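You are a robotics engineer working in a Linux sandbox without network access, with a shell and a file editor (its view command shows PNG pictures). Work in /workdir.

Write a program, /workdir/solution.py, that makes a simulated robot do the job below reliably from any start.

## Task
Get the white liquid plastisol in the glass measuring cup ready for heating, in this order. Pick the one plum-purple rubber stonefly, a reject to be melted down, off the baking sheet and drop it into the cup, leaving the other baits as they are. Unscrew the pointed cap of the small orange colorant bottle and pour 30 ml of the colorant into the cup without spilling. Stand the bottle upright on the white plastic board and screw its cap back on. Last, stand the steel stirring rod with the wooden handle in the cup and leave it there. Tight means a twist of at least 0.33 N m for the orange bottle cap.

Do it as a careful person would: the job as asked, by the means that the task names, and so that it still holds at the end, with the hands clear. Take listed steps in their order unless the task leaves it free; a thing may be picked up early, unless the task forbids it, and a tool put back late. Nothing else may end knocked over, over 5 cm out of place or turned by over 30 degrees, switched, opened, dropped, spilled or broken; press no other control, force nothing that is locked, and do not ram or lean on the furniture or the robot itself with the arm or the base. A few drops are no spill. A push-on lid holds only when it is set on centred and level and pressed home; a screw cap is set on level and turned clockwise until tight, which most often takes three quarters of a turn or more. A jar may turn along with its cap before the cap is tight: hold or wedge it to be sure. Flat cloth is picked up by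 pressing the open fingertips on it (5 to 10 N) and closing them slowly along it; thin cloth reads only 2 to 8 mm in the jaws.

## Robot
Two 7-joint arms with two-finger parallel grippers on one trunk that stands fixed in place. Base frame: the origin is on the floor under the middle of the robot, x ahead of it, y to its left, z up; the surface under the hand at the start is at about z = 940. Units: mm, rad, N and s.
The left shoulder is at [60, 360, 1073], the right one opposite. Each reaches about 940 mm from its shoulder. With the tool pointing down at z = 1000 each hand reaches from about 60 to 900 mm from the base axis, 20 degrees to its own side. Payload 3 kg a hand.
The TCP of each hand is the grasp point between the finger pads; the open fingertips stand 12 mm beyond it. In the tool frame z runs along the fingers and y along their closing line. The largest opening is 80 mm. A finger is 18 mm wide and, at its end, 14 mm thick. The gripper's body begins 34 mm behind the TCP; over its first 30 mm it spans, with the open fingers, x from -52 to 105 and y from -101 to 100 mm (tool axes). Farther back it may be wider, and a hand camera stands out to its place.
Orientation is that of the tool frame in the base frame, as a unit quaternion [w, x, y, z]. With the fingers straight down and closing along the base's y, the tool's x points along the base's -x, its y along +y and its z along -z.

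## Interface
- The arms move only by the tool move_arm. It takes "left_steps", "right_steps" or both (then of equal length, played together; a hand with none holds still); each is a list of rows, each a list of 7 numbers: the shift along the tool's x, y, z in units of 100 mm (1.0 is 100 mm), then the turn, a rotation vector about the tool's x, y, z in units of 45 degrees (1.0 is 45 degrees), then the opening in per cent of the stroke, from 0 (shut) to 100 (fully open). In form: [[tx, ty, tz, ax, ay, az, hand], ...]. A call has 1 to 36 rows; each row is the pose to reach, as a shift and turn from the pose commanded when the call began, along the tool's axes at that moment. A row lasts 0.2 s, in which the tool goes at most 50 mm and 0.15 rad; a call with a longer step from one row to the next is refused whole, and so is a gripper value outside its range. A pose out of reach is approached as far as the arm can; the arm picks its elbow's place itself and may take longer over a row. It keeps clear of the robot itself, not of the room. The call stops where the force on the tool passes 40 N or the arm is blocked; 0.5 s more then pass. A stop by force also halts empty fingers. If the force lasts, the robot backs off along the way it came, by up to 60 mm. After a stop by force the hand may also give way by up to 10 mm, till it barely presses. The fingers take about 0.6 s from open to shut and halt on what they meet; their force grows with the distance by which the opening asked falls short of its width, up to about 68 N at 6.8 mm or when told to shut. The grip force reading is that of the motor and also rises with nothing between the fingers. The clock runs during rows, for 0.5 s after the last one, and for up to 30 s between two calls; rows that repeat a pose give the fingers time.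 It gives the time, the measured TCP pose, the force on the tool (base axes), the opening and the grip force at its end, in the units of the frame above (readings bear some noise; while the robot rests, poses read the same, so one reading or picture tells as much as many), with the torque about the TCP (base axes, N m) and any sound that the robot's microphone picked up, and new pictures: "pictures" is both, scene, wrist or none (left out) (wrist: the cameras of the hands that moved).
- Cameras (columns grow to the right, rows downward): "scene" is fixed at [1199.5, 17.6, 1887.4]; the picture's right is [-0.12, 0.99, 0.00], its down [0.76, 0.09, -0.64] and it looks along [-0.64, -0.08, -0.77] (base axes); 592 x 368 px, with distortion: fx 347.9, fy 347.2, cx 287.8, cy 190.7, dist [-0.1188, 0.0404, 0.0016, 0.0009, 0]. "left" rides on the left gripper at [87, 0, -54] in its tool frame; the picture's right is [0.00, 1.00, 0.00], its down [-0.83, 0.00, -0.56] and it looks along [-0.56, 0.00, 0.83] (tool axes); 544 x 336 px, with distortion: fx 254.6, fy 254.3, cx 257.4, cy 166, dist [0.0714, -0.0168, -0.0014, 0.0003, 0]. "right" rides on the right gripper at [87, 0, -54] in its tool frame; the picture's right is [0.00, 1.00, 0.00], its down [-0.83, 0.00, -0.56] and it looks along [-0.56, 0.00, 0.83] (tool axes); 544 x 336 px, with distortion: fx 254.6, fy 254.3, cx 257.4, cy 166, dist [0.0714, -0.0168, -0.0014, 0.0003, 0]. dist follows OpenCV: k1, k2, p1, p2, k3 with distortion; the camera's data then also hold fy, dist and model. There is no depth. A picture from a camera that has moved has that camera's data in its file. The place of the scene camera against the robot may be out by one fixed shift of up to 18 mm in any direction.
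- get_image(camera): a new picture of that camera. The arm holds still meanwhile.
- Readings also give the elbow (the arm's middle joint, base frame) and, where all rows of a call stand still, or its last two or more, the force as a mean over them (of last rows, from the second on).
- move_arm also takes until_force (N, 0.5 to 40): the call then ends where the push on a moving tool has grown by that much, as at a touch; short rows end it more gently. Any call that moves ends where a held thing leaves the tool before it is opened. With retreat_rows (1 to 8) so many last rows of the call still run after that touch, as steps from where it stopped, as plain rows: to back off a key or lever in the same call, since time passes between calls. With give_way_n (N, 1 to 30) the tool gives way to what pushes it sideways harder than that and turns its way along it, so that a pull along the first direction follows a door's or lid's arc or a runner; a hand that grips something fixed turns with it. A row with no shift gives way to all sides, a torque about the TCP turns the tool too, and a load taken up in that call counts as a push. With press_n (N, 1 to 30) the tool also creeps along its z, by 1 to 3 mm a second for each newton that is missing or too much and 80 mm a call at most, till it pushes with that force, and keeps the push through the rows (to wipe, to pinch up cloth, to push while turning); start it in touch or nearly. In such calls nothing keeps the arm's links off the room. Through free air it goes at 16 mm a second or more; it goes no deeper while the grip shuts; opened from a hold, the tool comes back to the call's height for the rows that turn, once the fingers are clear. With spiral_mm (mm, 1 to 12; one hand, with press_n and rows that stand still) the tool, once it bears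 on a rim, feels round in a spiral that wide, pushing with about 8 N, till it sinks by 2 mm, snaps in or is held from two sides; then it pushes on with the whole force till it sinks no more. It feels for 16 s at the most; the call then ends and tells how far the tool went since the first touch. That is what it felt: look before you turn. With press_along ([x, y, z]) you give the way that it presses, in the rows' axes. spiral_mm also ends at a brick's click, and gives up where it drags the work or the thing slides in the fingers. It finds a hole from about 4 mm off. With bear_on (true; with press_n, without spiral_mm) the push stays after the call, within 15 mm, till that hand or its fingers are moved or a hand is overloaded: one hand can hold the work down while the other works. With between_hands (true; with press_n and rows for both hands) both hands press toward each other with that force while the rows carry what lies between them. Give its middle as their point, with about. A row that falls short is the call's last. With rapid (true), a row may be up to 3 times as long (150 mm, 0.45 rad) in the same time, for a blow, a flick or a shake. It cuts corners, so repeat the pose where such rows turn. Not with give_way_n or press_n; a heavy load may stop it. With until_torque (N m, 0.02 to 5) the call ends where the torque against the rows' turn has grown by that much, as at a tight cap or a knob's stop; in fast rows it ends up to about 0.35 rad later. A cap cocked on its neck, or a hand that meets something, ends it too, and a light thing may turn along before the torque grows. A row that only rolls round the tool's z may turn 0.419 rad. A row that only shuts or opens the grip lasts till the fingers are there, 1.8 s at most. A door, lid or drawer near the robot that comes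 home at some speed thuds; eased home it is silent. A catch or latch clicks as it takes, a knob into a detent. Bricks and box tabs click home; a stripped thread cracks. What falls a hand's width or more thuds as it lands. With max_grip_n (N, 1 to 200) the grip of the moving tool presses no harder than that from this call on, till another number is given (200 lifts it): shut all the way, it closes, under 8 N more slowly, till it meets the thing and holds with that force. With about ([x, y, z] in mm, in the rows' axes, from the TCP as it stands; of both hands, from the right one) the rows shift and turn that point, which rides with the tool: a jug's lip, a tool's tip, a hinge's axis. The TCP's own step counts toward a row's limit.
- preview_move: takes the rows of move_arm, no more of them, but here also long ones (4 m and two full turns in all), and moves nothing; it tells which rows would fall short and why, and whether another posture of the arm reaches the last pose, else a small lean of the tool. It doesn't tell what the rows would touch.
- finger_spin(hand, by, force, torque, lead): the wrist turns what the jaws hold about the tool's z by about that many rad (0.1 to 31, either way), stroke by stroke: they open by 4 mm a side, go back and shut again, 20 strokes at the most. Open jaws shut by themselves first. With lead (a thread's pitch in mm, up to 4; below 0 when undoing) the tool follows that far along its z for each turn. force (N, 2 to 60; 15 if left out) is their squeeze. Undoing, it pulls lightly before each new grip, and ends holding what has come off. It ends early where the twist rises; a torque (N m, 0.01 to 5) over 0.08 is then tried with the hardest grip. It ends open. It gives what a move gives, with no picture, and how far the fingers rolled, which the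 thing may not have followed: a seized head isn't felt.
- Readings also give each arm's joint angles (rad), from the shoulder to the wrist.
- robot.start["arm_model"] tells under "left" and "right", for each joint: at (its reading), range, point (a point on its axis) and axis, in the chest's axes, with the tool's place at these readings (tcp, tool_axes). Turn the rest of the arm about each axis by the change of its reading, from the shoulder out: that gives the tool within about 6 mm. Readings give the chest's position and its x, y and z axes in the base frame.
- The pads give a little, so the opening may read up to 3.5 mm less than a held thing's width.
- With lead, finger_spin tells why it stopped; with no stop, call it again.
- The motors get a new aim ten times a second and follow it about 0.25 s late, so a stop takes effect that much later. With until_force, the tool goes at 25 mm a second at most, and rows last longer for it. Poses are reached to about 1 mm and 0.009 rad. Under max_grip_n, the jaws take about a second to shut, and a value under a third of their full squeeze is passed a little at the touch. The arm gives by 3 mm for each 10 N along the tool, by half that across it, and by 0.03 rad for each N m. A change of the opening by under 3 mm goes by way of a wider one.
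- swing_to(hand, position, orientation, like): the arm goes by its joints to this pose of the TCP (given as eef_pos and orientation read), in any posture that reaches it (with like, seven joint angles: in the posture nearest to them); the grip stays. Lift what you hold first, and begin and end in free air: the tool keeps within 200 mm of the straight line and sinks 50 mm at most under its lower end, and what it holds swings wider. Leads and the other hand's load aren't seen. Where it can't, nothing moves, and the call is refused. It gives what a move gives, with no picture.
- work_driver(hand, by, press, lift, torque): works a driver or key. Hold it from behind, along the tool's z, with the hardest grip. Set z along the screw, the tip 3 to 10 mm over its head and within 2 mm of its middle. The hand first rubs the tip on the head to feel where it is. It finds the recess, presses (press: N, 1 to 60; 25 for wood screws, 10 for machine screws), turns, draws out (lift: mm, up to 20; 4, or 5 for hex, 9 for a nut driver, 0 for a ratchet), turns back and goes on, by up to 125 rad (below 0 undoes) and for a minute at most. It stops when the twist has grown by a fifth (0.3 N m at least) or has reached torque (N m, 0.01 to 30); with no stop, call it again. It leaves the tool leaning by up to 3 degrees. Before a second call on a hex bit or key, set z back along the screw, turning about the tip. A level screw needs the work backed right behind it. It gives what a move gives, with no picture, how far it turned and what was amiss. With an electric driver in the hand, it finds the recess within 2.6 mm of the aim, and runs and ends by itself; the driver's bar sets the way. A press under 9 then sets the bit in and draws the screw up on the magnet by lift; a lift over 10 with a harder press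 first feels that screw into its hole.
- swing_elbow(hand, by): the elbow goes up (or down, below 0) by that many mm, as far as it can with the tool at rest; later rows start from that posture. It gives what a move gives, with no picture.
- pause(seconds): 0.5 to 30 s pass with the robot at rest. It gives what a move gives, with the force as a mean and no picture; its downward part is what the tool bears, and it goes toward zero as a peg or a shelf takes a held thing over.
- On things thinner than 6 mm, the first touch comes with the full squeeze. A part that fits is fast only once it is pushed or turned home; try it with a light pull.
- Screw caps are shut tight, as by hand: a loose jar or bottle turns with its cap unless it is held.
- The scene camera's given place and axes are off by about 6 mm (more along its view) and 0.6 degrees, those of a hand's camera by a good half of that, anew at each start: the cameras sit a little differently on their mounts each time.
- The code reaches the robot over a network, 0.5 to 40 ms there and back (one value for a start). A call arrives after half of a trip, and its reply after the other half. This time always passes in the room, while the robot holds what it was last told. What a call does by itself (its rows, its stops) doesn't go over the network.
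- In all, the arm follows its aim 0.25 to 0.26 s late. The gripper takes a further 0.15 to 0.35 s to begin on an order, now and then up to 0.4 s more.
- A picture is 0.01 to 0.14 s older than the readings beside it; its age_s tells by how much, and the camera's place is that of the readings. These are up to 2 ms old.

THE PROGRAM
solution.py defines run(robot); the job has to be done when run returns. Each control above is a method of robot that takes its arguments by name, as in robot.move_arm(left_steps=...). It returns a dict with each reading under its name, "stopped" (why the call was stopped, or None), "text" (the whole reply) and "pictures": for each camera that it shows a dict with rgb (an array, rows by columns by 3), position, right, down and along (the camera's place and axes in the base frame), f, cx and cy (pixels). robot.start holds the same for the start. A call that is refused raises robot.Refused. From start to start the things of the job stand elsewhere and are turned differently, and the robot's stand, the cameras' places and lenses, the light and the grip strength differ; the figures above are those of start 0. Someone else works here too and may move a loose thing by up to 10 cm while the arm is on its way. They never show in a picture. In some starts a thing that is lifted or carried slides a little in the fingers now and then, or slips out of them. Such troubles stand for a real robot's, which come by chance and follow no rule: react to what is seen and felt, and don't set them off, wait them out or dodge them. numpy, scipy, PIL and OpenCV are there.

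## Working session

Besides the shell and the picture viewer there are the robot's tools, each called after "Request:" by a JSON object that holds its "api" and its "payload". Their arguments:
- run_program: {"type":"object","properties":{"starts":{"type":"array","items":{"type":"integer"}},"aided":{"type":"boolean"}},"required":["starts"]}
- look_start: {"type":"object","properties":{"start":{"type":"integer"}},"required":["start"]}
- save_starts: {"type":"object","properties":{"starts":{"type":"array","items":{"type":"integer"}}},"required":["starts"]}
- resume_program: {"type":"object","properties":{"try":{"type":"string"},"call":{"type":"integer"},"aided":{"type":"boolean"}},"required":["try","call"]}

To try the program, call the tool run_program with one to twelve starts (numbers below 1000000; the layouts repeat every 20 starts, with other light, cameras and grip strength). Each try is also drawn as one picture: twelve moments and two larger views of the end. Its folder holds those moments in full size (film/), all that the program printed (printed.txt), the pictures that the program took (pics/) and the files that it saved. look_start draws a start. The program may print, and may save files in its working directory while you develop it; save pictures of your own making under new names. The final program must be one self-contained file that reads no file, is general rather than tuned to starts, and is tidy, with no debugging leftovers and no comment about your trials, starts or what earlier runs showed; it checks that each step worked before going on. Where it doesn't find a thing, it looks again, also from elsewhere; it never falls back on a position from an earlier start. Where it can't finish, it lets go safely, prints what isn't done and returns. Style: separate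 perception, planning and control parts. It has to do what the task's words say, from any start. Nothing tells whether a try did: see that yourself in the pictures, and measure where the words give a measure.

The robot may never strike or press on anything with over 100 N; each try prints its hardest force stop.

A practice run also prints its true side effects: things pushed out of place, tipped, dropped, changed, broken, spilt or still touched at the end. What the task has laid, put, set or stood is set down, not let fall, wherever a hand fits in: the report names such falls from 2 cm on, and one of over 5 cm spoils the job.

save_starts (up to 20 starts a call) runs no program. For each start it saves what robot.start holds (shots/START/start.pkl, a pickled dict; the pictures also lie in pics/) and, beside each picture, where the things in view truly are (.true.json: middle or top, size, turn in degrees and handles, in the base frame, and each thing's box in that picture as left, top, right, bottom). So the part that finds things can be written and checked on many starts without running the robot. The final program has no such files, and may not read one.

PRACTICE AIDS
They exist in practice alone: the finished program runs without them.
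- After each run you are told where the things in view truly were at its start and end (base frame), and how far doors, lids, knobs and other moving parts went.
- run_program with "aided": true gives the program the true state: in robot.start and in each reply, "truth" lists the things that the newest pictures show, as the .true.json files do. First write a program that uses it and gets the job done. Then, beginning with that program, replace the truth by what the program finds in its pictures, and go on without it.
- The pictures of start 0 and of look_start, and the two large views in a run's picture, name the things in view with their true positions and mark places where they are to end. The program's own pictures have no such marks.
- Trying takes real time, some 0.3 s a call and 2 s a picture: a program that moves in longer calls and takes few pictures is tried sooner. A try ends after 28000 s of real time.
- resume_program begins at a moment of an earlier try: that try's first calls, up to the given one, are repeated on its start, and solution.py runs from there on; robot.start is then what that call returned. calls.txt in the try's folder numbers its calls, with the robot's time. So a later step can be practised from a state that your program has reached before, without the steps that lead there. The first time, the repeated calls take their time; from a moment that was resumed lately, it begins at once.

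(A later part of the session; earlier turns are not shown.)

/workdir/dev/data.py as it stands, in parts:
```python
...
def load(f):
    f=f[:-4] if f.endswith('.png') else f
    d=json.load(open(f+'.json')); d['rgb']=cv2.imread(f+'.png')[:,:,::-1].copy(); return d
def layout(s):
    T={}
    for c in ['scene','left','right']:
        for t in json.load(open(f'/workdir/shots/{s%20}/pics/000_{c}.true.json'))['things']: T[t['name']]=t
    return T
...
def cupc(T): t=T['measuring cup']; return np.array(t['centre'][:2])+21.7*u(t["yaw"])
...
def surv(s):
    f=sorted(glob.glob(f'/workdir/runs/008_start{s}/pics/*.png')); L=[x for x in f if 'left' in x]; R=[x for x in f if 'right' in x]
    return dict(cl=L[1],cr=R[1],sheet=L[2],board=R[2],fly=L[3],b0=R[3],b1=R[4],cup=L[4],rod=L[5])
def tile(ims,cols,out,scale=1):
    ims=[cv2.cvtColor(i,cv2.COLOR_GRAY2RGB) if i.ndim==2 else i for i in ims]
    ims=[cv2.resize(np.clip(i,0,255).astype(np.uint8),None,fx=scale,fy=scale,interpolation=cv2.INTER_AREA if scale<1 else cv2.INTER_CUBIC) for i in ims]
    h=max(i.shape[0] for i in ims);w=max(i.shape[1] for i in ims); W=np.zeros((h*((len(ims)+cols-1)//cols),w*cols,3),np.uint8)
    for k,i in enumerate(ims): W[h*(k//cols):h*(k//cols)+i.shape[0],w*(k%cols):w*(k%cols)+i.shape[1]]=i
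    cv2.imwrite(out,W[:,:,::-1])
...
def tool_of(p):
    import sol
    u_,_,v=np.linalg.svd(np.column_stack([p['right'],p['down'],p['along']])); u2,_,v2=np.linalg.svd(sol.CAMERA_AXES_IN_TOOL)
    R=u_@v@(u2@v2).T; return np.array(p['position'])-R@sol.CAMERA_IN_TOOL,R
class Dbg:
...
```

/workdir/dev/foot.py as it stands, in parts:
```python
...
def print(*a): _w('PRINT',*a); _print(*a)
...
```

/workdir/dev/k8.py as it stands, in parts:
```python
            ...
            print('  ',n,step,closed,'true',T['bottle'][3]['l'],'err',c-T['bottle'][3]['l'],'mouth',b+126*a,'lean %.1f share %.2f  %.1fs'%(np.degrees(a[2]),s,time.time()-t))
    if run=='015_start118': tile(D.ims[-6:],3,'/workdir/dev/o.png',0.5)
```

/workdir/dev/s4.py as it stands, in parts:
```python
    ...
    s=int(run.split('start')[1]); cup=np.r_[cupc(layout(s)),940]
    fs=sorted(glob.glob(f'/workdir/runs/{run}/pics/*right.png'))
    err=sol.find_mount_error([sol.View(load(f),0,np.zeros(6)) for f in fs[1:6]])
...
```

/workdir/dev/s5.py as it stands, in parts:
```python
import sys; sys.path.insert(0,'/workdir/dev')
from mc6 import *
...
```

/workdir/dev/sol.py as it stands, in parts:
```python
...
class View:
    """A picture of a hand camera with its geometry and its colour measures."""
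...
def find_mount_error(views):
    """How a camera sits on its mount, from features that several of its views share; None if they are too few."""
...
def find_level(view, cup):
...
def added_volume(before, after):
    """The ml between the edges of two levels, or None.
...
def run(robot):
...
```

Request:
{"api": "run_program", "payload": {"starts": [291,300,301,302,303,304,305,306,307,308,309]}}

```text
start 291: the program ran to its end; ended at 482 s after 230 calls; force stops 0; side effects: none; picture: runs/055_start291/film.png
truly, at the start (base frame, mm): plum stonefly middle [704.0, 218.0, 947.0], turned 37.0 degrees; measuring cup middle [416.0, 110.0, 998.0], turned -142.0 degrees; orange colorant bottle middle [380.0, -40.0, 1003.0], turned 120.0 degrees; white board top [743.0, -261.0, 950.0], turned -45.0 degrees; stirring rod middle [388.0, 251.0, 948.0], turned 39.0 degrees; orange bottle cap middle [380.0, -40.0, 1080.0], turned 120.0 degrees; tub lid middle [703.0, 91.0, 999.0], turned -45.0 degrees; plastic board middle [743.0, -261.0, 945.0], turned -45.0 degrees; plastisol puck middle [703.0, 91.0, 967.0], turned -45.0 degrees; bait tub middle [703.0, 91.0, 974.0], turned -45.0 degrees; black stonefly middle [640.0, 357.0, 947.0], turned 10.0 degrees
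truly, at the end (base frame, mm): measuring cup middle [416.0, 110.0, 998.0], turned -142.0 degrees; orange colorant bottle middle [657.0, -221.0, 1014.0], turned 137.0 degrees; white board top [743.0, -261.0, 950.0], turned -45.0 degrees; stirring rod middle [387.0, 66.0, 1035.0], turned 68.0 degrees; black stonefly middle [640.0, 357.0, 947.0], turned 10.0 degrees; black stonefly middle [659.0, 393.0, 947.0], turned 5.0 degrees; brown stonefly middle [701.0, 359.0, 947.0], turned 125.0 degrees; brown stonefly middle [725.0, 324.0, 947.0], turned 105.0 degrees
truly, parts that move: hook drawer slides from 0 (shut) to 300 (open) mm: 0 at the start, 0 to 0 on the way, 0 at the end; tool drawer slides from 0 (shut) to 300 (open) mm: 0 at the start, 0 to 0 on the way, 0 at the end
The level in the cup has risen by 19.3 ml in all.
The level in the cup has risen by 32.4 ml in all.
Done.

start 300: the program ran to its end; ended at 437 s after 198 calls; force stops 0; side effects: none; picture: runs/055_start300/film.png
truly, at the start (base frame, mm): plum stonefly middle [739.0, 183.0, 947.0], turned 37.0 degrees; measuring cup middle [469.0, -47.0, 998.0], turned -126.0 degrees; orange colorant bottle middle [546.0, 64.0, 1003.0], turned 126.0 degrees; white board top [778.0, -297.0, 950.0], turned -45.0 degrees; stirring rod middle [374.0, 105.0, 948.0], turned 45.0 degrees; orange bottle cap middle [546.0, 64.0, 1080.0], turned 126.0 degrees; black stonefly middle [675.0, 321.0, 947.0], turned 10.0 degrees; tub lid middle [738.0, 55.0, 999.0], turned -45.0 degrees; black stonefly middle [695.0, 357.0, 947.0], turned 5.0 degrees; brown stonefly middle [737.0, 324.0, 947.0], turned 125.0 degrees; brown stonefly middle [761.0, 288.0, 947.0], turned 105.0 degrees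; plastisol puck middle [738.0, 55.0, 967.0], turned -45.0 degrees; bait tub middle [738.0, 55.0, 974.0], turned -45.0 degrees; baking sheet middle [788.0, 160.0, 952.0], turned -43.0 degrees; lime stonefly middle [850.0, 204.0, 948.0]; lime stonefly middle [871.0, 224.0, 948.0]
truly, at the end (base frame, mm): measuring cup middle [469.0, -47.0, 998.0], turned -126.0 degrees; orange colorant bottle middle [736.0, -246.0, 1014.0], turned 151.0 degrees; white board top [778.0, -297.0, 950.0], turned -45.0 degrees; stirring rod middle [424.0, -72.0, 1035.0], turned 13.0 degrees
truly, parts that move: hook drawer slides from 0 (shut) to 300 (open) mm: 0 at the start, 0 to 0 on the way, 0 at the end; tool drawer slides from 0 (shut) to 300 (open) mm: 0 at the start, 0 to 0 on the way, 0 at the end
The level in the cup has risen by 18.9 ml in all.
The level in the cup has risen by 29.2 ml in all.
Done.

start 301: the program ran to its end; ended at 458 s after 204 calls; force stops 0; side effects: none; picture: runs/055_start301/film.png
truly, at the start (base frame, mm): plum stonefly middle [704.0, 218.0, 947.0], turned 37.0 degrees; measuring cup middle [424.0, -29.0, 998.0], turned 36.0 degrees; orange colorant bottle middle [469.0, -141.0, 1003.0], turned -59.0 degrees; white board top [742.0, -262.0, 950.0], turned -45.0 degrees; stirring rod middle [374.0, 94.0, 948.0], turned -146.0 degrees; orange bottle cap middle [469.0, -141.0, 1080.0], turned -59.0 degrees; tub lid middle [703.0, 90.0, 999.0], turned -45.0 degrees; plastisol puck middle [703.0, 90.0, 967.0], turned -45.0 degrees; bait tub middle [703.0, 90.0, 974.0], turned -45.0 degrees
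truly, at the end (base frame, mm): measuring cup middle [424.0, -29.0, 998.0], turned 36.0 degrees; orange colorant bottle middle [696.0, -259.0, 1014.0], turned -46.0 degrees; white board top [742.0, -262.0, 950.0], turned -45.0 degrees; stirring rod middle [418.0, -43.0, 1035.0], turned 49.0 degrees
truly, parts that move: hook drawer slides from 0 (shut) to 300 (open) mm: 0 at the start, 0 to 0 on the way, 0 at the end; tool drawer slides from 0 (shut) to 300 (open) mm: 0 at the start, 0 to 0 on the way, 0 at the end
The level in the cup has risen by 19.4 ml in all.
The level in the cup has risen by 30.2 ml in all.
Done.

start 302: the program ran to its end; ended at 432 s after 195 calls; force stops 0; side effects: none; picture: runs/055_start302/film.png
truly, at the start (base frame, mm): plum stonefly middle [704.0, 218.0, 947.0], turned 37.0 degrees; measuring cup middle [371.0, -8.0, 998.0], turned 136.0 degrees; orange colorant bottle middle [504.0, -104.0, 1003.0], turned 68.0 degrees; white board top [743.0, -261.0, 950.0], turned -45.0 degrees; stirring rod middle [317.0, 143.0, 948.0], turned -115.0 degrees; orange bottle cap middle [504.0, -104.0, 1080.0], turned 68.0 degrees; plastic board middle [743.0, -261.0, 945.0], turned -45.0 degrees; tub lid middle [703.0, 91.0, 999.0], turned -45.0 degrees
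truly, at the end (base frame, mm): measuring cup middle [371.0, -8.0, 998.0], turned 136.0 degrees; orange colorant bottle middle [674.0, -217.0, 1014.0], turned 88.0 degrees; white board top [743.0, -261.0, 950.0], turned -45.0 degrees; stirring rod middle [331.0, -17.0, 1035.0], turned 42.0 degrees; black stonefly middle [640.0, 357.0, 947.0], turned 10.0 degrees; black stonefly middle [659.0, 393.0, 947.0], turned 5.0 degrees; brown stonefly middle [701.0, 359.0, 947.0], turned 125.0 degrees; brown stonefly middle [725.0, 324.0, 947.0], turned 105.0 degrees
truly, parts that move: hook drawer slides from 0 (shut) to 300 (open) mm: 0 at the start, 0 to 0 on the way, 0 at the end; tool drawer slides from 0 (shut) to 300 (open) mm: 0 at the start, 0 to 0 on the way, 0 at the end
The level in the cup has risen by 19.5 ml in all.
The spots on the liquid have risen by 9.2 ml more.
Done.

start 303: the program ran to its end; ended at 466 s after 211 calls; force stops 0; side effects: none; picture: runs/055_start303/film.png
truly, at the start (base frame, mm): plum stonefly middle [739.0, 183.0, 947.0], turned 37.0 degrees; measuring cup middle [546.0, 2.0, 998.0], turned 131.0 degrees; orange colorant bottle middle [440.0, -65.0, 1003.0], turned 45.0 degrees; white board top [778.0, -297.0, 950.0], turned -45.0 degrees; stirring rod middle [408.0, 119.0, 948.0], turned -88.0 degrees; orange bottle cap middle [440.0, -65.0, 1080.0], turned 45.0 degrees; tub lid middle [738.0, 55.0, 999.0], turned -45.0 degrees; black stonefly middle [675.0, 321.0, 947.0], turned 10.0 degrees; plastisol puck middle [738.0, 55.0, 967.0], turned -45.0 degrees; bait tub middle [738.0, 55.0, 974.0], turned -45.0 degrees; black stonefly middle [695.0, 357.0, 947.0], turned 5.0 degrees; brown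 stonefly middle [737.0, 324.0, 947.0], turned 125.0 degrees; brown stonefly middle [761.0, 288.0, 947.0], turned 105.0 degrees; baking sheet middle [788.0, 160.0, 952.0], turned -43.0 degrees
truly, at the end (base frame, mm): measuring cup middle [547.0, 2.0, 998.0], turned 131.0 degrees; orange colorant bottle middle [683.0, -294.0, 1014.0], turned 72.0 degrees; white board top [778.0, -297.0, 950.0], turned -45.0 degrees; stirring rod middle [519.0, -14.0, 1035.0], turned 64.0 degrees; black stonefly middle [675.0, 321.0, 947.0], turned 10.0 degrees; black stonefly middle [695.0, 357.0, 947.0], turned 5.0 degrees; brown stonefly middle [737.0, 324.0, 947.0], turned 125.0 degrees; orange bottle cap middle [683.0, -294.0, 1091.0], turned 140.0 degrees
truly, parts that move: hook drawer slides from 0 (shut) to 300 (open) mm: 0 at the start, 0 to 0 on the way, 0 at the end; tool drawer slides from 0 (shut) to 300 (open) mm: 0 at the start, 0 to 0 on the way, 0 at the end
The level in the cup has risen by 20.9 ml in all.
The level in the cup has risen by 30.1 ml in all.
Done.

start 304: the program ran to its end; ended at 454 s after 231 calls; force stops 0; side effects: none; picture: runs/055_start304/film.png
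truly, at the start (base frame, mm): plum stonefly middle [739.0, 183.0, 947.0], turned 37.0 degrees; measuring cup middle [451.0, 84.0, 998.0], turned 44.0 degrees; orange colorant bottle middle [424.0, -59.0, 1003.0], turned -112.0 degrees; white board top [778.0, -297.0, 950.0], turned -45.0 degrees; stirring rod middle [414.0, 209.0, 948.0], turned 48.0 degrees; orange bottle cap middle [424.0, -59.0, 1080.0], turned -112.0 degrees
truly, at the end (base frame, mm): measuring cup middle [451.0, 84.0, 998.0], turned 44.0 degrees; orange colorant bottle middle [689.0, -252.0, 1014.0], turned -96.0 degrees; white board top [778.0, -297.0, 950.0], turned -45.0 degrees; stirring rod middle [452.0, 67.0, 1035.0], turned 59.0 degrees; black stonefly middle [675.0, 321.0, 947.0], turned 10.0 degrees; black stonefly middle [695.0, 357.0, 947.0], turned 5.0 degrees; brown stonefly middle [737.0, 324.0, 947.0], turned 125.0 degrees
truly, parts that move: hook drawer slides from 0 (shut) to 300 (open) mm: 0 at the start, 0 to 0 on the way, 0 at the end; tool drawer slides from 0 (shut) to 300 (open) mm: 0 at the start, 0 to 0 on the way, 0 at the end
The level in the cup has risen by 18.4 ml in all.
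The level in the cup has risen by 30.1 ml in all.
Trying again: the rod is not where it was.
Done.

start 305: the program ran to its end; ended at 410 s after 189 calls; force stops 0; side effects: none; picture: runs/055_start305/film.png
truly, at the start (base frame, mm): plum stonefly middle [704.0, 218.0, 947.0], turned 37.0 degrees; measuring cup middle [431.0, 69.0, 998.0], turned 1.0 degrees; orange colorant bottle middle [566.0, 5.0, 1003.0], turned -42.0 degrees; white board top [743.0, -261.0, 950.0], turned -45.0 degrees; stirring rod middle [338.0, 141.0, 948.0], turned 45.0 degrees; orange bottle cap middle [566.0, 5.0, 1080.0], turned -42.0 degrees; tub lid middle [703.0, 91.0, 999.0], turned -45.0 degrees; plastic board middle [743.0, -261.0, 945.0], turned -45.0 degrees; plastisol puck middle [703.0, 91.0, 967.0], turned -45.0 degrees; bait tub middle [703.0, 91.0, 974.0], turned -45.0 degrees; black stonefly middle [640.0, 357.0, 947.0], turned 10.0 degrees
truly, at the end (base frame, mm): measuring cup middle [431.0, 69.0, 998.0], turned 1.0 degrees; orange colorant bottle middle [677.0, -244.0, 1014.0], turned -20.0 degrees; white board top [743.0, -261.0, 950.0], turned -45.0 degrees; stirring rod middle [433.0, 41.0, 1035.0], turned 59.0 degrees; black stonefly middle [640.0, 357.0, 947.0], turned 10.0 degrees; brown stonefly middle [725.0, 324.0, 947.0], turned 105.0 degrees
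truly, parts that move: hook drawer slides from 0 (shut) to 300 (open) mm: 0 at the start, 0 to 0 on the way, 0 at the end; tool drawer slides from 0 (shut) to 300 (open) mm: 0 at the start, 0 to 0 on the way, 0 at the end
The level in the cup has risen by 21.4 ml in all.
The level in the cup has risen by 30.8 ml in all.
Done.

start 306: the program ran to its end; ended at 484 s after 224 calls; force stops 0; side effects: none; picture: runs/055_start306/film.png
truly, at the start (base frame, mm): plum stonefly middle [704.0, 218.0, 947.0], turned 37.0 degrees; measuring cup middle [406.0, 34.0, 998.0], turned -154.0 degrees; orange colorant bottle middle [557.0, -116.0, 1003.0], turned -140.0 degrees; white board top [743.0, -261.0, 950.0], turned -45.0 degrees; stirring rod middle [314.0, 140.0, 948.0], turned 48.0 degrees; orange bottle cap middle [557.0, -116.0, 1080.0], turned -140.0 degrees; plastic board middle [743.0, -261.0, 945.0], turned -45.0 degrees; tub lid middle [703.0, 91.0, 999.0], turned -45.0 degrees; plastisol puck middle [703.0, 91.0, 967.0], turned -45.0 degrees; bait tub middle [703.0, 91.0, 974.0], turned -45.0 degrees; black stonefly middle [640.0, 357.0, 947.0], turned 10.0 degrees
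truly, at the end (base frame, mm): measuring cup middle [406.0, 34.0, 998.0], turned -154.0 degrees; orange colorant bottle middle [657.0, -222.0, 1014.0], turned -120.0 degrees; white board top [743.0, -261.0, 950.0], turned -45.0 degrees; stirring rod middle [366.0, -1.0, 1035.0], turned 49.0 degrees
truly, parts that move: hook drawer slides from 0 (shut) to 300 (open) mm: 0 at the start, 0 to 0 on the way, 0 at the end; tool drawer slides from 0 (shut) to 300 (open) mm: 0 at the start, 0 to 0 on the way, 0 at the end
The level in the cup has risen by 18.3 ml in all.
The level in the cup has risen by 30.4 ml in all.
Done.

start 307: the program ran to its end; ended at 464 s after 220 calls; force stops 0; side effects: none; picture: runs/055_start307/film.png
truly, at the start (base frame, mm): plum stonefly middle [739.0, 254.0, 947.0], turned 37.0 degrees; measuring cup middle [482.0, 98.0, 998.0], turned 109.0 degrees; orange colorant bottle middle [590.0, -69.0, 1003.0], turned -119.0 degrees; white board top [778.0, -226.0, 950.0], turned -45.0 degrees; stirring rod middle [374.0, 176.0, 948.0], turned 45.0 degrees; orange bottle cap middle [590.0, -69.0, 1080.0], turned -119.0 degrees; plastic board middle [778.0, -226.0, 945.0], turned -45.0 degrees; tub lid middle [738.0, 126.0, 999.0], turned -45.0 degrees; black stonefly middle [675.0, 392.0, 947.0], turned 10.0 degrees; plastisol puck middle [738.0, 126.0, 967.0], turned -45.0 degrees
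truly, at the end (base frame, mm): measuring cup middle [482.0, 98.0, 998.0], turned 109.0 degrees; orange colorant bottle middle [729.0, -223.0, 1014.0], turned -101.0 degrees; white board top [778.0, -226.0, 950.0], turned -45.0 degrees; stirring rod middle [461.0, 86.0, 1035.0], turned 64.0 degrees; black stonefly middle [675.0, 392.0, 947.0], turned 10.0 degrees; black stonefly middle [695.0, 428.0, 947.0], turned 5.0 degrees; brown stonefly middle [737.0, 395.0, 947.0], turned 125.0 degrees; brown stonefly middle [761.0, 359.0, 947.0], turned 105.0 degrees
truly, parts that move: hook drawer slides from 0 (shut) to 300 (open) mm: 0 at the start, 0 to 0 on the way, 0 at the end; tool drawer slides from 0 (shut) to 300 (open) mm: 0 at the start, 0 to 0 on the way, 0 at the end
The level in the cup has risen by 20.3 ml in all.
The level in the cup has risen by 30.4 ml in all.
Done.

start 308: the program ran to its end; ended at 435 s after 210 calls; force stops 0; side effects: none; picture: runs/055_start308/film.png
truly, at the start (base frame, mm): plum stonefly middle [704.0, 218.0, 947.0], turned 37.0 degrees; measuring cup middle [419.0, -43.0, 998.0], turned 144.0 degrees; orange colorant bottle middle [522.0, 28.0, 1003.0], turned 8.0 degrees; white board top [742.0, -262.0, 950.0], turned -45.0 degrees; stirring rod middle [327.0, 93.0, 948.0], turned -109.0 degrees; orange bottle cap middle [522.0, 28.0, 1080.0], turned 8.0 degrees; black stonefly middle [640.0, 356.0, 947.0], turned 10.0 degrees; black stonefly middle [659.0, 393.0, 947.0], turned 5.0 degrees; brown stonefly middle [701.0, 359.0, 947.0], turned 125.0 degrees; brown stonefly middle [725.0, 324.0, 947.0], turned 105.0 degrees; tub lid middle [703.0, 90.0, 999.0], turned -45.0 degrees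; plastisol puck middle [703.0, 90.0, 967.0], turned -45.0 degrees; bait tub middle [703.0, 90.0, 974.0], turned -45.0 degrees; baking sheet middle [752.0, 195.0, 952.0], turned -43.0 degrees
truly, at the end (base frame, mm): measuring cup middle [419.0, -43.0, 998.0], turned 144.0 degrees; orange colorant bottle middle [691.0, -258.0, 1014.0], turned 24.0 degrees; white board top [742.0, -262.0, 950.0], turned -45.0 degrees; stirring rod middle [380.0, -56.0, 1035.0], turned 53.0 degrees; black stonefly middle [640.0, 356.0, 947.0], turned 10.0 degrees; black stonefly middle [659.0, 393.0, 947.0], turned 5.0 degrees; brown stonefly middle [701.0, 359.0, 947.0], turned 125.0 degrees; brown stonefly middle [725.0, 324.0, 947.0], turned 105.0 degrees
truly, parts that move: hook drawer slides from 0 (shut) to 300 (open) mm: 0 at the start, 0 to 0 on the way, 0 at the end; tool drawer slides from 0 (shut) to 300 (open) mm: 0 at the start, 0 to 0 on the way, 0 at the end
The level in the cup has risen by 22.4 ml in all.
The level in the cup has risen by 31.6 ml in all.
Done.

start 309: the program ran to its end; ended at 469 s after 219 calls; force stops 0; side effects: none; picture: runs/055_start309/film.png
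truly, at the start (base frame, mm): plum stonefly middle [704.0, 289.0, 947.0], turned 37.0 degrees; measuring cup middle [420.0, 97.0, 998.0], turned -63.0 degrees; orange colorant bottle middle [537.0, -25.0, 1003.0], turned 39.0 degrees; white board top [743.0, -191.0, 950.0], turned -45.0 degrees; stirring rod middle [338.0, 211.0, 948.0], turned 45.0 degrees; orange bottle cap middle [537.0, -25.0, 1080.0], turned 39.0 degrees; black stonefly middle [640.0, 427.0, 947.0], turned 10.0 degrees; black stonefly middle [659.0, 464.0, 947.0], turned 5.0 degrees; brown stonefly middle [701.0, 430.0, 947.0], turned 125.0 degrees; tub lid middle [703.0, 161.0, 999.0], turned -45.0 degrees; brown stonefly middle [725.0, 395.0, 947.0], turned 105.0 degrees; baking sheet middle [752.0, 266.0, 952.0], turned -43.0 degrees; plastisol puck middle [703.0, 161.0, 967.0], turned -45.0 degrees; bait tub middle [703.0, 161.0, 974.0], turned -45.0 degrees
truly, at the end (base frame, mm): measuring cup middle [420.0, 97.0, 998.0], turned -63.0 degrees; orange colorant bottle middle [698.0, -187.0, 1014.0], turned 52.0 degrees; white board top [743.0, -191.0, 950.0], turned -45.0 degrees; stirring rod middle [412.0, 49.0, 1035.0], turned 60.0 degrees; black stonefly middle [640.0, 427.0, 947.0], turned 10.0 degrees; black stonefly middle [659.0, 464.0, 947.0], turned 5.0 degrees; brown stonefly middle [701.0, 430.0, 947.0], turned 125.0 degrees; tub lid middle [703.0, 161.0, 999.0], turned -45.0 degrees; brown stonefly middle [725.0, 395.0, 947.0], turned 105.0 degrees; plastisol puck middle [703.0, 161.0, 967.0], turned -45.0 degrees; bait tub middle [703.0, 161.0, 974.0], turned -45.0 degrees
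truly, parts that move: tool drawer slides from 0 (shut) to 300 (open) mm: 0 at the start, 0 to 0 on the way, 0 at the end; hook drawer slides from 0 (shut) to 300 (open) mm: 0 at the start, 0 to 0 on the way, 0 at the end
Trying again: the right hand ended 6 mm short (stopped in row 7 (right hand): the held thing left the tool; the commanded pose is now the measured one).
The level in the cup has risen by 20.7 ml in all.
The level in the cup has risen by 28.9 ml in all.
Done.
```

Request:
{"api": "run_program", "payload": {"starts": [310,311,312,313,314,315,316,317,318,319]}}

```text
start 310: the program ran to its end; ended at 474 s after 217 calls; force stops 0; side effects: none; picture: runs/056_start310/film.png
truly, at the start (base frame, mm): plum stonefly middle [739.0, 183.0, 947.0], turned 37.0 degrees; measuring cup middle [408.0, 6.0, 998.0], turned 34.0 degrees; orange colorant bottle middle [553.0, -163.0, 1003.0], turned -160.0 degrees; white board top [778.0, -297.0, 950.0], turned -45.0 degrees; stirring rod middle [374.0, 105.0, 948.0], turned 45.0 degrees; orange bottle cap middle [553.0, -163.0, 1080.0], turned -160.0 degrees; plastic board middle [778.0, -297.0, 945.0], turned -45.0 degrees
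truly, at the end (base frame, mm): measuring cup middle [408.0, 6.0, 998.0], turned 34.0 degrees; orange colorant bottle middle [689.0, -255.0, 1014.0], turned -136.0 degrees; white board top [778.0, -297.0, 950.0], turned -45.0 degrees; stirring rod middle [405.0, -10.0, 1035.0], turned 55.0 degrees; black stonefly middle [675.0, 321.0, 947.0], turned 10.0 degrees; black stonefly middle [695.0, 357.0, 947.0], turned 5.0 degrees; brown stonefly middle [737.0, 323.0, 947.0], turned 125.0 degrees
truly, parts that move: hook drawer slides from 0 (shut) to 300 (open) mm: 0 at the start, 0 to 0 on the way, 0 at the end; tool drawer slides from 0 (shut) to 300 (open) mm: 0 at the start, 0 to 0 on the way, 0 at the end
The level in the cup has risen by 18.9 ml in all.
The level in the cup has risen by 29.4 ml in all.
Done.

start 311: the program ran to its end; ended at 462 s after 214 calls; force stops 0; side effects: none; picture: runs/056_start311/film.png
truly, at the start (base frame, mm): plum stonefly middle [704.0, 218.0, 947.0], turned 37.0 degrees; measuring cup middle [416.0, 110.0, 998.0], turned -142.0 degrees; orange colorant bottle middle [380.0, -40.0, 1003.0], turned 120.0 degrees; white board top [742.0, -262.0, 950.0], turned -45.0 degrees; stirring rod middle [388.0, 251.0, 948.0], turned 39.0 degrees; orange bottle cap middle [380.0, -40.0, 1080.0], turned 120.0 degrees; black stonefly middle [640.0, 356.0, 947.0], turned 10.0 degrees; black stonefly middle [659.0, 393.0, 947.0], turned 5.0 degrees; tub lid middle [703.0, 90.0, 999.0], turned -45.0 degrees; brown stonefly middle [701.0, 359.0, 947.0], turned 125.0 degrees; brown stonefly middle [725.0, 324.0, 947.0], turned 105.0 degrees; plastisol puck middle [703.0, 90.0, 967.0], turned -45.0 degrees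; bait tub middle [703.0, 90.0, 974.0], turned -45.0 degrees; baking sheet middle [752.0, 195.0, 952.0], turned -43.0 degrees
truly, at the end (base frame, mm): measuring cup middle [416.0, 110.0, 998.0], turned -142.0 degrees; orange colorant bottle middle [657.0, -223.0, 1014.0], turned 136.0 degrees; white board top [742.0, -262.0, 950.0], turned -45.0 degrees; stirring rod middle [389.0, 66.0, 1035.0], turned 73.0 degrees; black stonefly middle [640.0, 356.0, 947.0], turned 10.0 degrees; black stonefly middle [659.0, 393.0, 947.0], turned 5.0 degrees; brown stonefly middle [701.0, 359.0, 947.0], turned 125.0 degrees; brown stonefly middle [725.0, 324.0, 947.0], turned 105.0 degrees
truly, parts that move: hook drawer slides from 0 (shut) to 300 (open) mm: 0 at the start, 0 to 0 on the way, 0 at the end; tool drawer slides from 0 (shut) to 300 (open) mm: 0 at the start, 0 to 0 on the way, 0 at the end
The level in the cup has risen by 20.3 ml in all.
The spots on the liquid have risen by 6.0 ml more.
Done.

start 312: the program ran to its end; ended at 455 s after 213 calls; force stops 0; side effects: none; picture: runs/056_start312/film.png
truly, at the start (base frame, mm): plum stonefly middle [704.0, 289.0, 947.0], turned 37.0 degrees; measuring cup middle [496.0, 117.0, 998.0], turned -41.0 degrees; orange colorant bottle middle [378.0, 76.0, 1003.0], turned 151.0 degrees; white board top [742.0, -191.0, 950.0], turned -45.0 degrees; stirring rod middle [307.0, 186.0, 948.0], turned 63.0 degrees; orange bottle cap middle [378.0, 76.0, 1080.0], turned 151.0 degrees; tub lid middle [703.0, 161.0, 999.0], turned -45.0 degrees; black stonefly middle [640.0, 427.0, 947.0], turned 10.0 degrees; plastisol puck middle [703.0, 161.0, 967.0], turned -45.0 degrees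; bait tub middle [703.0, 161.0, 974.0], turned -45.0 degrees; black stonefly middle [659.0, 463.0, 947.0], turned 5.0 degrees; brown stonefly middle [701.0, 430.0, 947.0], turned 125.0 degrees; brown stonefly middle [725.0, 394.0, 947.0], turned 105.0 degrees
truly, at the end (base frame, mm): measuring cup middle [496.0, 117.0, 998.0], turned -41.0 degrees; orange colorant bottle middle [672.0, -213.0, 1014.0], turned 149.0 degrees; white board top [742.0, -191.0, 950.0], turned -45.0 degrees; stirring rod middle [500.0, 72.0, 1035.0], turned 74.0 degrees; black stonefly middle [640.0, 427.0, 947.0], turned 10.0 degrees; tub lid middle [703.0, 161.0, 999.0], turned -45.0 degrees; brown stonefly middle [725.0, 394.0, 947.0], turned 105.0 degrees; bait tub middle [703.0, 161.0, 974.0], turned -45.0 degrees
truly, parts that move: tool drawer slides from 0 (shut) to 300 (open) mm: 0 at the start, 0 to 0 on the way, 0 at the end; hook drawer slides from 0 (shut) to 300 (open) mm: 0 at the start, 0 to 0 on the way, 0 at the end
The level in the cup has risen by 21.9 ml in all.
The level in the cup has risen by 30.3 ml in all.
Trying again: the rod is not where it was.
Done.

start 313: the program ran to its end; ended at 458 s after 210 calls; force stops 0; side effects: none; picture: runs/056_start313/film.png
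truly, at the start (base frame, mm): plum stonefly middle [739.0, 253.0, 947.0], turned 37.0 degrees; measuring cup middle [399.0, 54.0, 998.0], turned -126.0 degrees; orange colorant bottle middle [523.0, 19.0, 1003.0], turned 48.0 degrees; white board top [778.0, -226.0, 950.0], turned -45.0 degrees; stirring rod middle [499.0, 148.0, 948.0], turned 132.0 degrees; orange bottle cap middle [523.0, 19.0, 1080.0], turned 48.0 degrees; tub lid middle [738.0, 126.0, 999.0], turned -45.0 degrees
truly, at the end (base frame, mm): measuring cup middle [399.0, 54.0, 998.0], turned -126.0 degrees; orange colorant bottle middle [687.0, -181.0, 1014.0], turned 75.0 degrees; white board top [778.0, -226.0, 950.0], turned -45.0 degrees; stirring rod middle [354.0, 30.0, 1035.0], turned 15.0 degrees
truly, parts that move: tool drawer slides from 0 (shut) to 300 (open) mm: 0 at the start, 0 to 0 on the way, 0 at the end; hook drawer slides from 0 (shut) to 300 (open) mm: 0 at the start, 0 to 0 on the way, 0 at the end
The level in the cup has risen by 19.6 ml in all.
The level in the cup has risen by 31.4 ml in all.
Done.

start 314: the program ran to its end; ended at 231 s after 120 calls; force stops 0; side effects: dropper orange tipped; picture: runs/056_start314/film.png
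truly, at the start (base frame, mm): plum stonefly middle [704.0, 289.0, 947.0], turned 37.0 degrees; measuring cup middle [435.0, 144.0, 998.0], turned 125.0 degrees; orange colorant bottle middle [506.0, -76.0, 1003.0], turned 147.0 degrees; white board top [742.0, -191.0, 950.0], turned -45.0 degrees; stirring rod middle [339.0, 211.0, 948.0], turned 45.0 degrees; orange bottle cap middle [506.0, -76.0, 1080.0], turned 147.0 degrees; tub lid middle [703.0, 161.0, 999.0], turned -45.0 degrees; black stonefly middle [640.0, 427.0, 947.0], turned 10.0 degrees; black stonefly middle [659.0, 463.0, 947.0], turned 5.0 degrees; brown stonefly middle [701.0, 430.0, 947.0], turned 125.0 degrees; plastisol puck middle [703.0, 161.0, 967.0], turned -45.0 degrees; bait tub middle [703.0, 161.0, 974.0], turned -45.0 degrees; brown stonefly middle [725.0, 394.0, 947.0], turned 105.0 degrees
truly, at the end (base frame, mm): measuring cup middle [435.0, 144.0, 998.0], turned 125.0 degrees; orange colorant bottle middle [344.0, -164.0, 22.0], turned 117.0 degrees; white board top [742.0, -191.0, 950.0], turned -45.0 degrees; stirring rod middle [339.0, 211.0, 948.0], turned 45.0 degrees; tub lid middle [703.0, 161.0, 999.0], turned -45.0 degrees; plastisol puck middle [703.0, 161.0, 967.0], turned -45.0 degrees; bait tub middle [703.0, 161.0, 974.0], turned -45.0 degrees
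truly, parts that move: tool drawer slides from 0 (shut) to 300 (open) mm: 0 at the start, 0 to 0 on the way, 0 at the end; hook drawer slides from 0 (shut) to 300 (open) mm: 0 at the start, 0 to 0 on the way, 0 at the end
Trying again: the right hand ended 15 mm short (stopped in row 7 (right hand): the held thing left the tool; the commanded pose is now the measured one).
Trying again: the bottle is not to be seen.
Trying again: the bottle is not to be seen.
Not done: unscrewing the cap; pouring the colorant; standing the bottle on the board; screwing the cap on; standing the rod in the cup. Reason: the bottle is not to be seen.

start 315: the program ran to its end; ended at 439 s after 211 calls; force stops 0; side effects: none; picture: runs/056_start315/film.png
truly, at the start (base frame, mm): plum stonefly middle [739.0, 254.0, 947.0], turned 37.0 degrees; measuring cup middle [488.0, 82.0, 998.0], turned -121.0 degrees; orange colorant bottle middle [555.0, -50.0, 1003.0], turned 60.0 degrees; white board top [778.0, -226.0, 950.0], turned -45.0 degrees; stirring rod middle [346.0, 140.0, 948.0], turned -123.0 degrees; orange bottle cap middle [555.0, -50.0, 1080.0], turned 60.0 degrees; black stonefly middle [675.0, 392.0, 947.0], turned 10.0 degrees; tub lid middle [738.0, 126.0, 999.0], turned -45.0 degrees; black stonefly middle [695.0, 428.0, 947.0], turned 5.0 degrees; brown stonefly middle [737.0, 395.0, 947.0], turned 125.0 degrees; brown stonefly middle [761.0, 359.0, 947.0], turned 105.0 degrees; plastisol puck middle [738.0, 126.0, 967.0], turned -45.0 degrees; bait tub middle [738.0, 126.0, 974.0], turned -45.0 degrees; baking sheet middle [788.0, 231.0, 952.0], turned -43.0 degrees
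truly, at the end (base frame, mm): measuring cup middle [488.0, 82.0, 998.0], turned -121.0 degrees; orange colorant bottle middle [723.0, -223.0, 1014.0], turned 77.0 degrees; white board top [778.0, -226.0, 950.0], turned -45.0 degrees; stirring rod middle [447.0, 49.0, 1035.0], turned 27.0 degrees; black stonefly middle [675.0, 392.0, 947.0], turned 10.0 degrees; black stonefly middle [695.0, 428.0, 947.0], turned 5.0 degrees; brown stonefly middle [737.0, 395.0, 947.0], turned 125.0 degrees; brown stonefly middle [761.0, 359.0, 947.0], turned 105.0 degrees
truly, parts that move: tool drawer slides from 0 (shut) to 300 (open) mm: 0 at the start, 0 to 0 on the way, 0 at the end; hook drawer slides from 0 (shut) to 300 (open) mm: 0 at the start, 0 to 0 on the way, 0 at the end
The level in the cup has risen by 21.0 ml in all.
The level in the cup has risen by 31.6 ml in all.
Done.

start 316: the program ran to its end; ended at 449 s after 215 calls; force stops 0; side effects: none; picture: runs/056_start316/film.png
truly, at the start (base frame, mm): plum stonefly middle [704.0, 218.0, 947.0], turned 37.0 degrees; measuring cup middle [432.0, 41.0, 998.0], turned -121.0 degrees; orange colorant bottle middle [548.0, -40.0, 1003.0], turned 8.0 degrees; white board top [742.0, -262.0, 950.0], turned -45.0 degrees; stirring rod middle [339.0, 141.0, 948.0], turned 45.0 degrees; orange bottle cap middle [548.0, -40.0, 1080.0], turned 8.0 degrees; tub lid middle [703.0, 90.0, 999.0], turned -45.0 degrees
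truly, at the end (base frame, mm): measuring cup middle [432.0, 41.0, 998.0], turned -121.0 degrees; orange colorant bottle middle [679.0, -245.0, 1014.0], turned 30.0 degrees; white board top [743.0, -262.0, 950.0], turned -45.0 degrees; stirring rod middle [390.0, 13.0, 1035.0], turned 21.0 degrees; black stonefly middle [640.0, 357.0, 947.0], turned 10.0 degrees; black stonefly middle [659.0, 393.0, 947.0], turned 5.0 degrees; brown stonefly middle [701.0, 359.0, 947.0], turned 125.0 degrees; brown stonefly middle [725.0, 324.0, 947.0], turned 105.0 degrees
truly, parts that move: hook drawer slides from 0 (shut) to 300 (open) mm: 0 at the start, 0 to 0 on the way, 0 at the end; tool drawer slides from 0 (shut) to 300 (open) mm: 0 at the start, 0 to 0 on the way, 0 at the end
The level in the cup has risen by 20.7 ml in all.
The level in the cup has risen by 30.3 ml in all.
Trying again: the rod is not where it was.
Done.

start 317: the program ran to its end; ended at 422 s after 202 calls; force stops 0; side effects: none; picture: runs/056_start317/film.png
truly, at the start (base frame, mm): plum stonefly middle [704.0, 218.0, 947.0], turned 37.0 degrees; measuring cup middle [415.0, -13.0, 998.0], turned -78.0 degrees; orange colorant bottle middle [589.0, 26.0, 1003.0], turned -53.0 degrees; white board top [742.0, -262.0, 950.0], turned -45.0 degrees; stirring rod middle [339.0, 141.0, 948.0], turned 45.0 degrees; orange bottle cap middle [589.0, 26.0, 1080.0], turned -53.0 degrees; black stonefly middle [640.0, 356.0, 947.0], turned 10.0 degrees; tub lid middle [703.0, 90.0, 999.0], turned -45.0 degrees; black stonefly middle [659.0, 393.0, 947.0], turned 5.0 degrees; brown stonefly middle [701.0, 359.0, 947.0], turned 125.0 degrees; brown stonefly middle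 [725.0, 324.0, 947.0], turned 105.0 degrees; plastic board middle [742.0, -262.0, 945.0], turned -45.0 degrees; plastisol puck middle [703.0, 90.0, 967.0], turned -45.0 degrees; bait tub middle [703.0, 90.0, 974.0], turned -45.0 degrees; baking sheet middle [752.0, 195.0, 952.0], turned -43.0 degrees; lime stonefly middle [815.0, 240.0, 948.0]
truly, at the end (base frame, mm): measuring cup middle [415.0, -13.0, 998.0], turned -78.0 degrees; orange colorant bottle middle [694.0, -258.0, 1014.0], turned -37.0 degrees; white board top [742.0, -262.0, 950.0], turned -45.0 degrees; stirring rod middle [395.0, -57.0, 1035.0], turned 45.0 degrees
truly, parts that move: hook drawer slides from 0 (shut) to 300 (open) mm: 0 at the start, 0 to 0 on the way, 0 at the end; tool drawer slides from 0 (shut) to 300 (open) mm: 0 at the start, 0 to 0 on the way, 0 at the end
The level in the cup has risen by 22.4 ml in all.
The level in the cup has risen by 30.2 ml in all.
Done.

start 318: the program ran to its end; ended at 450 s after 203 calls; force stops 0; side effects: none; picture: runs/056_start318/film.png
truly, at the start (base frame, mm): plum stonefly middle [739.0, 183.0, 947.0], turned 37.0 degrees; measuring cup middle [482.0, 10.0, 998.0], turned -38.0 degrees; orange colorant bottle middle [563.0, -104.0, 1003.0], turned 141.0 degrees; white board top [778.0, -297.0, 950.0], turned -45.0 degrees; stirring rod middle [374.0, 105.0, 948.0], turned 45.0 degrees; orange bottle cap middle [563.0, -104.0, 1080.0], turned 141.0 degrees; plastic board middle [778.0, -297.0, 945.0], turned -45.0 degrees
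truly, at the end (base frame, mm): measuring cup middle [482.0, 10.0, 998.0], turned -38.0 degrees; orange colorant bottle middle [684.0, -299.0, 1014.0], turned 150.0 degrees; white board top [778.0, -297.0, 950.0], turned -45.0 degrees; stirring rod middle [480.0, -31.0, 1035.0], turned 57.0 degrees; black stonefly middle [675.0, 321.0, 947.0], turned 10.0 degrees; brown stonefly middle [737.0, 324.0, 947.0], turned 125.0 degrees; orange bottle cap middle [684.0, -299.0, 1091.0], turned -134.0 degrees
truly, parts that move: hook drawer slides from 0 (shut) to 300 (open) mm: 0 at the start, 0 to 0 on the way, 0 at the end; tool drawer slides from 0 (shut) to 300 (open) mm: 0 at the start, 0 to 0 on the way, 0 at the end
The level in the cup has risen by 20.8 ml in all.
The spots on the liquid have risen by 8.1 ml more.
Done.

start 319: the program ran to its end; ended at 487 s after 229 calls; force stops 0; side effects: none; picture: runs/056_start319/film.png
truly, at the start (base frame, mm): plum stonefly middle [704.0, 218.0, 947.0], turned 37.0 degrees; measuring cup middle [418.0, 5.0, 998.0], turned 82.0 degrees; orange colorant bottle middle [558.0, -97.0, 1003.0], turned -94.0 degrees; white board top [742.0, -262.0, 950.0], turned -45.0 degrees; stirring rod middle [440.0, 170.0, 948.0], turned 128.0 degrees; orange bottle cap middle [558.0, -97.0, 1080.0], turned -94.0 degrees; tub lid middle [703.0, 90.0, 999.0], turned -45.0 degrees; plastisol puck middle [703.0, 90.0, 967.0], turned -45.0 degrees; black stonefly middle [640.0, 356.0, 947.0], turned 10.0 degrees; bait tub middle [703.0, 90.0, 974.0], turned -45.0 degrees; brown stonefly middle [725.0, 324.0, 947.0], turned 105.0 degrees; brown stonefly middle [701.0, 359.0, 947.0], turned 125.0 degrees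; black stonefly middle [659.0, 393.0, 947.0], turned 5.0 degrees; baking sheet middle [752.0, 195.0, 952.0], turned -43.0 degrees; amber grub middle [771.0, 81.0, 949.0]; lime stonefly middle [815.0, 240.0, 948.0]
truly, at the end (base frame, mm): measuring cup middle [418.0, 5.0, 998.0], turned 82.0 degrees; orange colorant bottle middle [677.0, -240.0, 1014.0], turned -74.0 degrees; white board top [742.0, -262.0, 950.0], turned -45.0 degrees; stirring rod middle [399.0, -2.0, 1035.0], turned 49.0 degrees; brown stonefly middle [725.0, 324.0, 947.0], turned 105.0 degrees
truly, parts that move: hook drawer slides from 0 (shut) to 300 (open) mm: 0 at the start, 0 to 0 on the way, 0 at the end; tool drawer slides from 0 (shut) to 300 (open) mm: 0 at the start, 0 to 0 on the way, 0 at the end
The level in the cup has risen by 20.6 ml in all.
The level in the cup has risen by 31.5 ml in all.
Done.
```

```bash
cd /workdir; cat > dev/s6.py <<'E'
import sys; sys.path.insert(0,'/workdir/dev')
from data import *; import sol,warnings
from multiprocessing import Pool
warnings.simplefilter('ignore'); np.set_printoptions(precision=1,suppress=True,linewidth=250)
def one(run):
    s=int(run.split('start')[1]); cup=np.r_[cupc(layout(s)),940]
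    fs=sorted(glob.glob(f'{run}/pics/*right.png'))
    err=sol.find_mount_error([sol.View(load(f),0,np.zeros(6)) for f in fs[1:6]])
    fs=[f for f in fs if load(f)['position'][2]<1070]
    if len(fs)<3: return f'{s} -'
    L=[sol.find_level(sol.View(load(f),0,err if err is not None else np.zeros(6)),cup) for f in fs]
    a,b=[sol.added_volume(L[0],l) for l in L[1:3]]
    return '%d first %.1f asked %.1f edge %.1f spots %.1f'%(s,a,10-0.7*(a-20),b-a,5.6*(L[2].spots-L[1].spots))
runs=sorted(glob.glob('/workdir/runs/05[56]_*'))
with Pool(2) as P: print('\n'.join(P.map(one,runs)))
ims=[]
for r in runs[1:]:
    im=cv2.imread(sorted(glob.glob(r+'/film/*.png'))[-1])[:,:,::-1].copy()
    fs=sorted(glob.glob(r+'/pics/*.png'))
    a=load([f for f in fs if 'left' in f][-1])['rgb']; b=load([f for f in fs if 'right' in f][-1])['rgb']
    im=np.hstack([cv2.resize(a,(272,168)),cv2.resize(b[40:260,170:350],(138,168))]); cv2.putText(im,r[-3:],(3,16),0,0.6,(255,0,0),2); ims.append(im)
tile(ims,4,'/workdir/dev/o.png')
E
OMP_NUM_THREADS=1 python3 dev/s6.py
```

```text
291 first 19.7 asked 10.2 edge 13.0 spots 6.9
300 first 19.0 asked 10.7 edge 9.9 spots 11.0
301 first 19.7 asked 10.2 edge 10.8 spots 7.0
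302 first 19.7 asked 10.2 edge 0.6 spots 9.2
303 first 21.1 asked 9.3 edge 9.4 spots 11.6
304 first 18.4 asked 11.1 edge 12.3 spots 8.0
305 first 21.4 asked 9.0 edge 9.4 spots nan
306 first 18.2 asked 11.2 edge 12.2 spots 10.0
307 first 20.5 asked 9.6 edge 10.2 spots 10.1
308 first 22.6 asked 8.2 edge 9.2 spots 9.1
309 first 20.6 asked 9.5 edge 8.2 spots 7.5
310 first 19.1 asked 10.6 edge 10.7 spots 6.9
311 first 20.2 asked 9.8 edge 0.1 spots 6.0
312 first 21.9 asked 8.7 edge 8.3 spots 8.7
313 first 19.4 asked 10.4 edge 11.9 spots 13.0
314 -
315 first 20.8 asked 9.5 edge 10.7 spots 9.4
316 first 21.0 asked 9.3 edge 8.9 spots 9.3
317 first 22.2 asked 8.4 edge 7.7 spots 9.5
318 first 20.8 asked 9.4 edge -0.2 spots 8.1
319 first 20.4 asked 9.7 edge 11.3 spots 10.5
```

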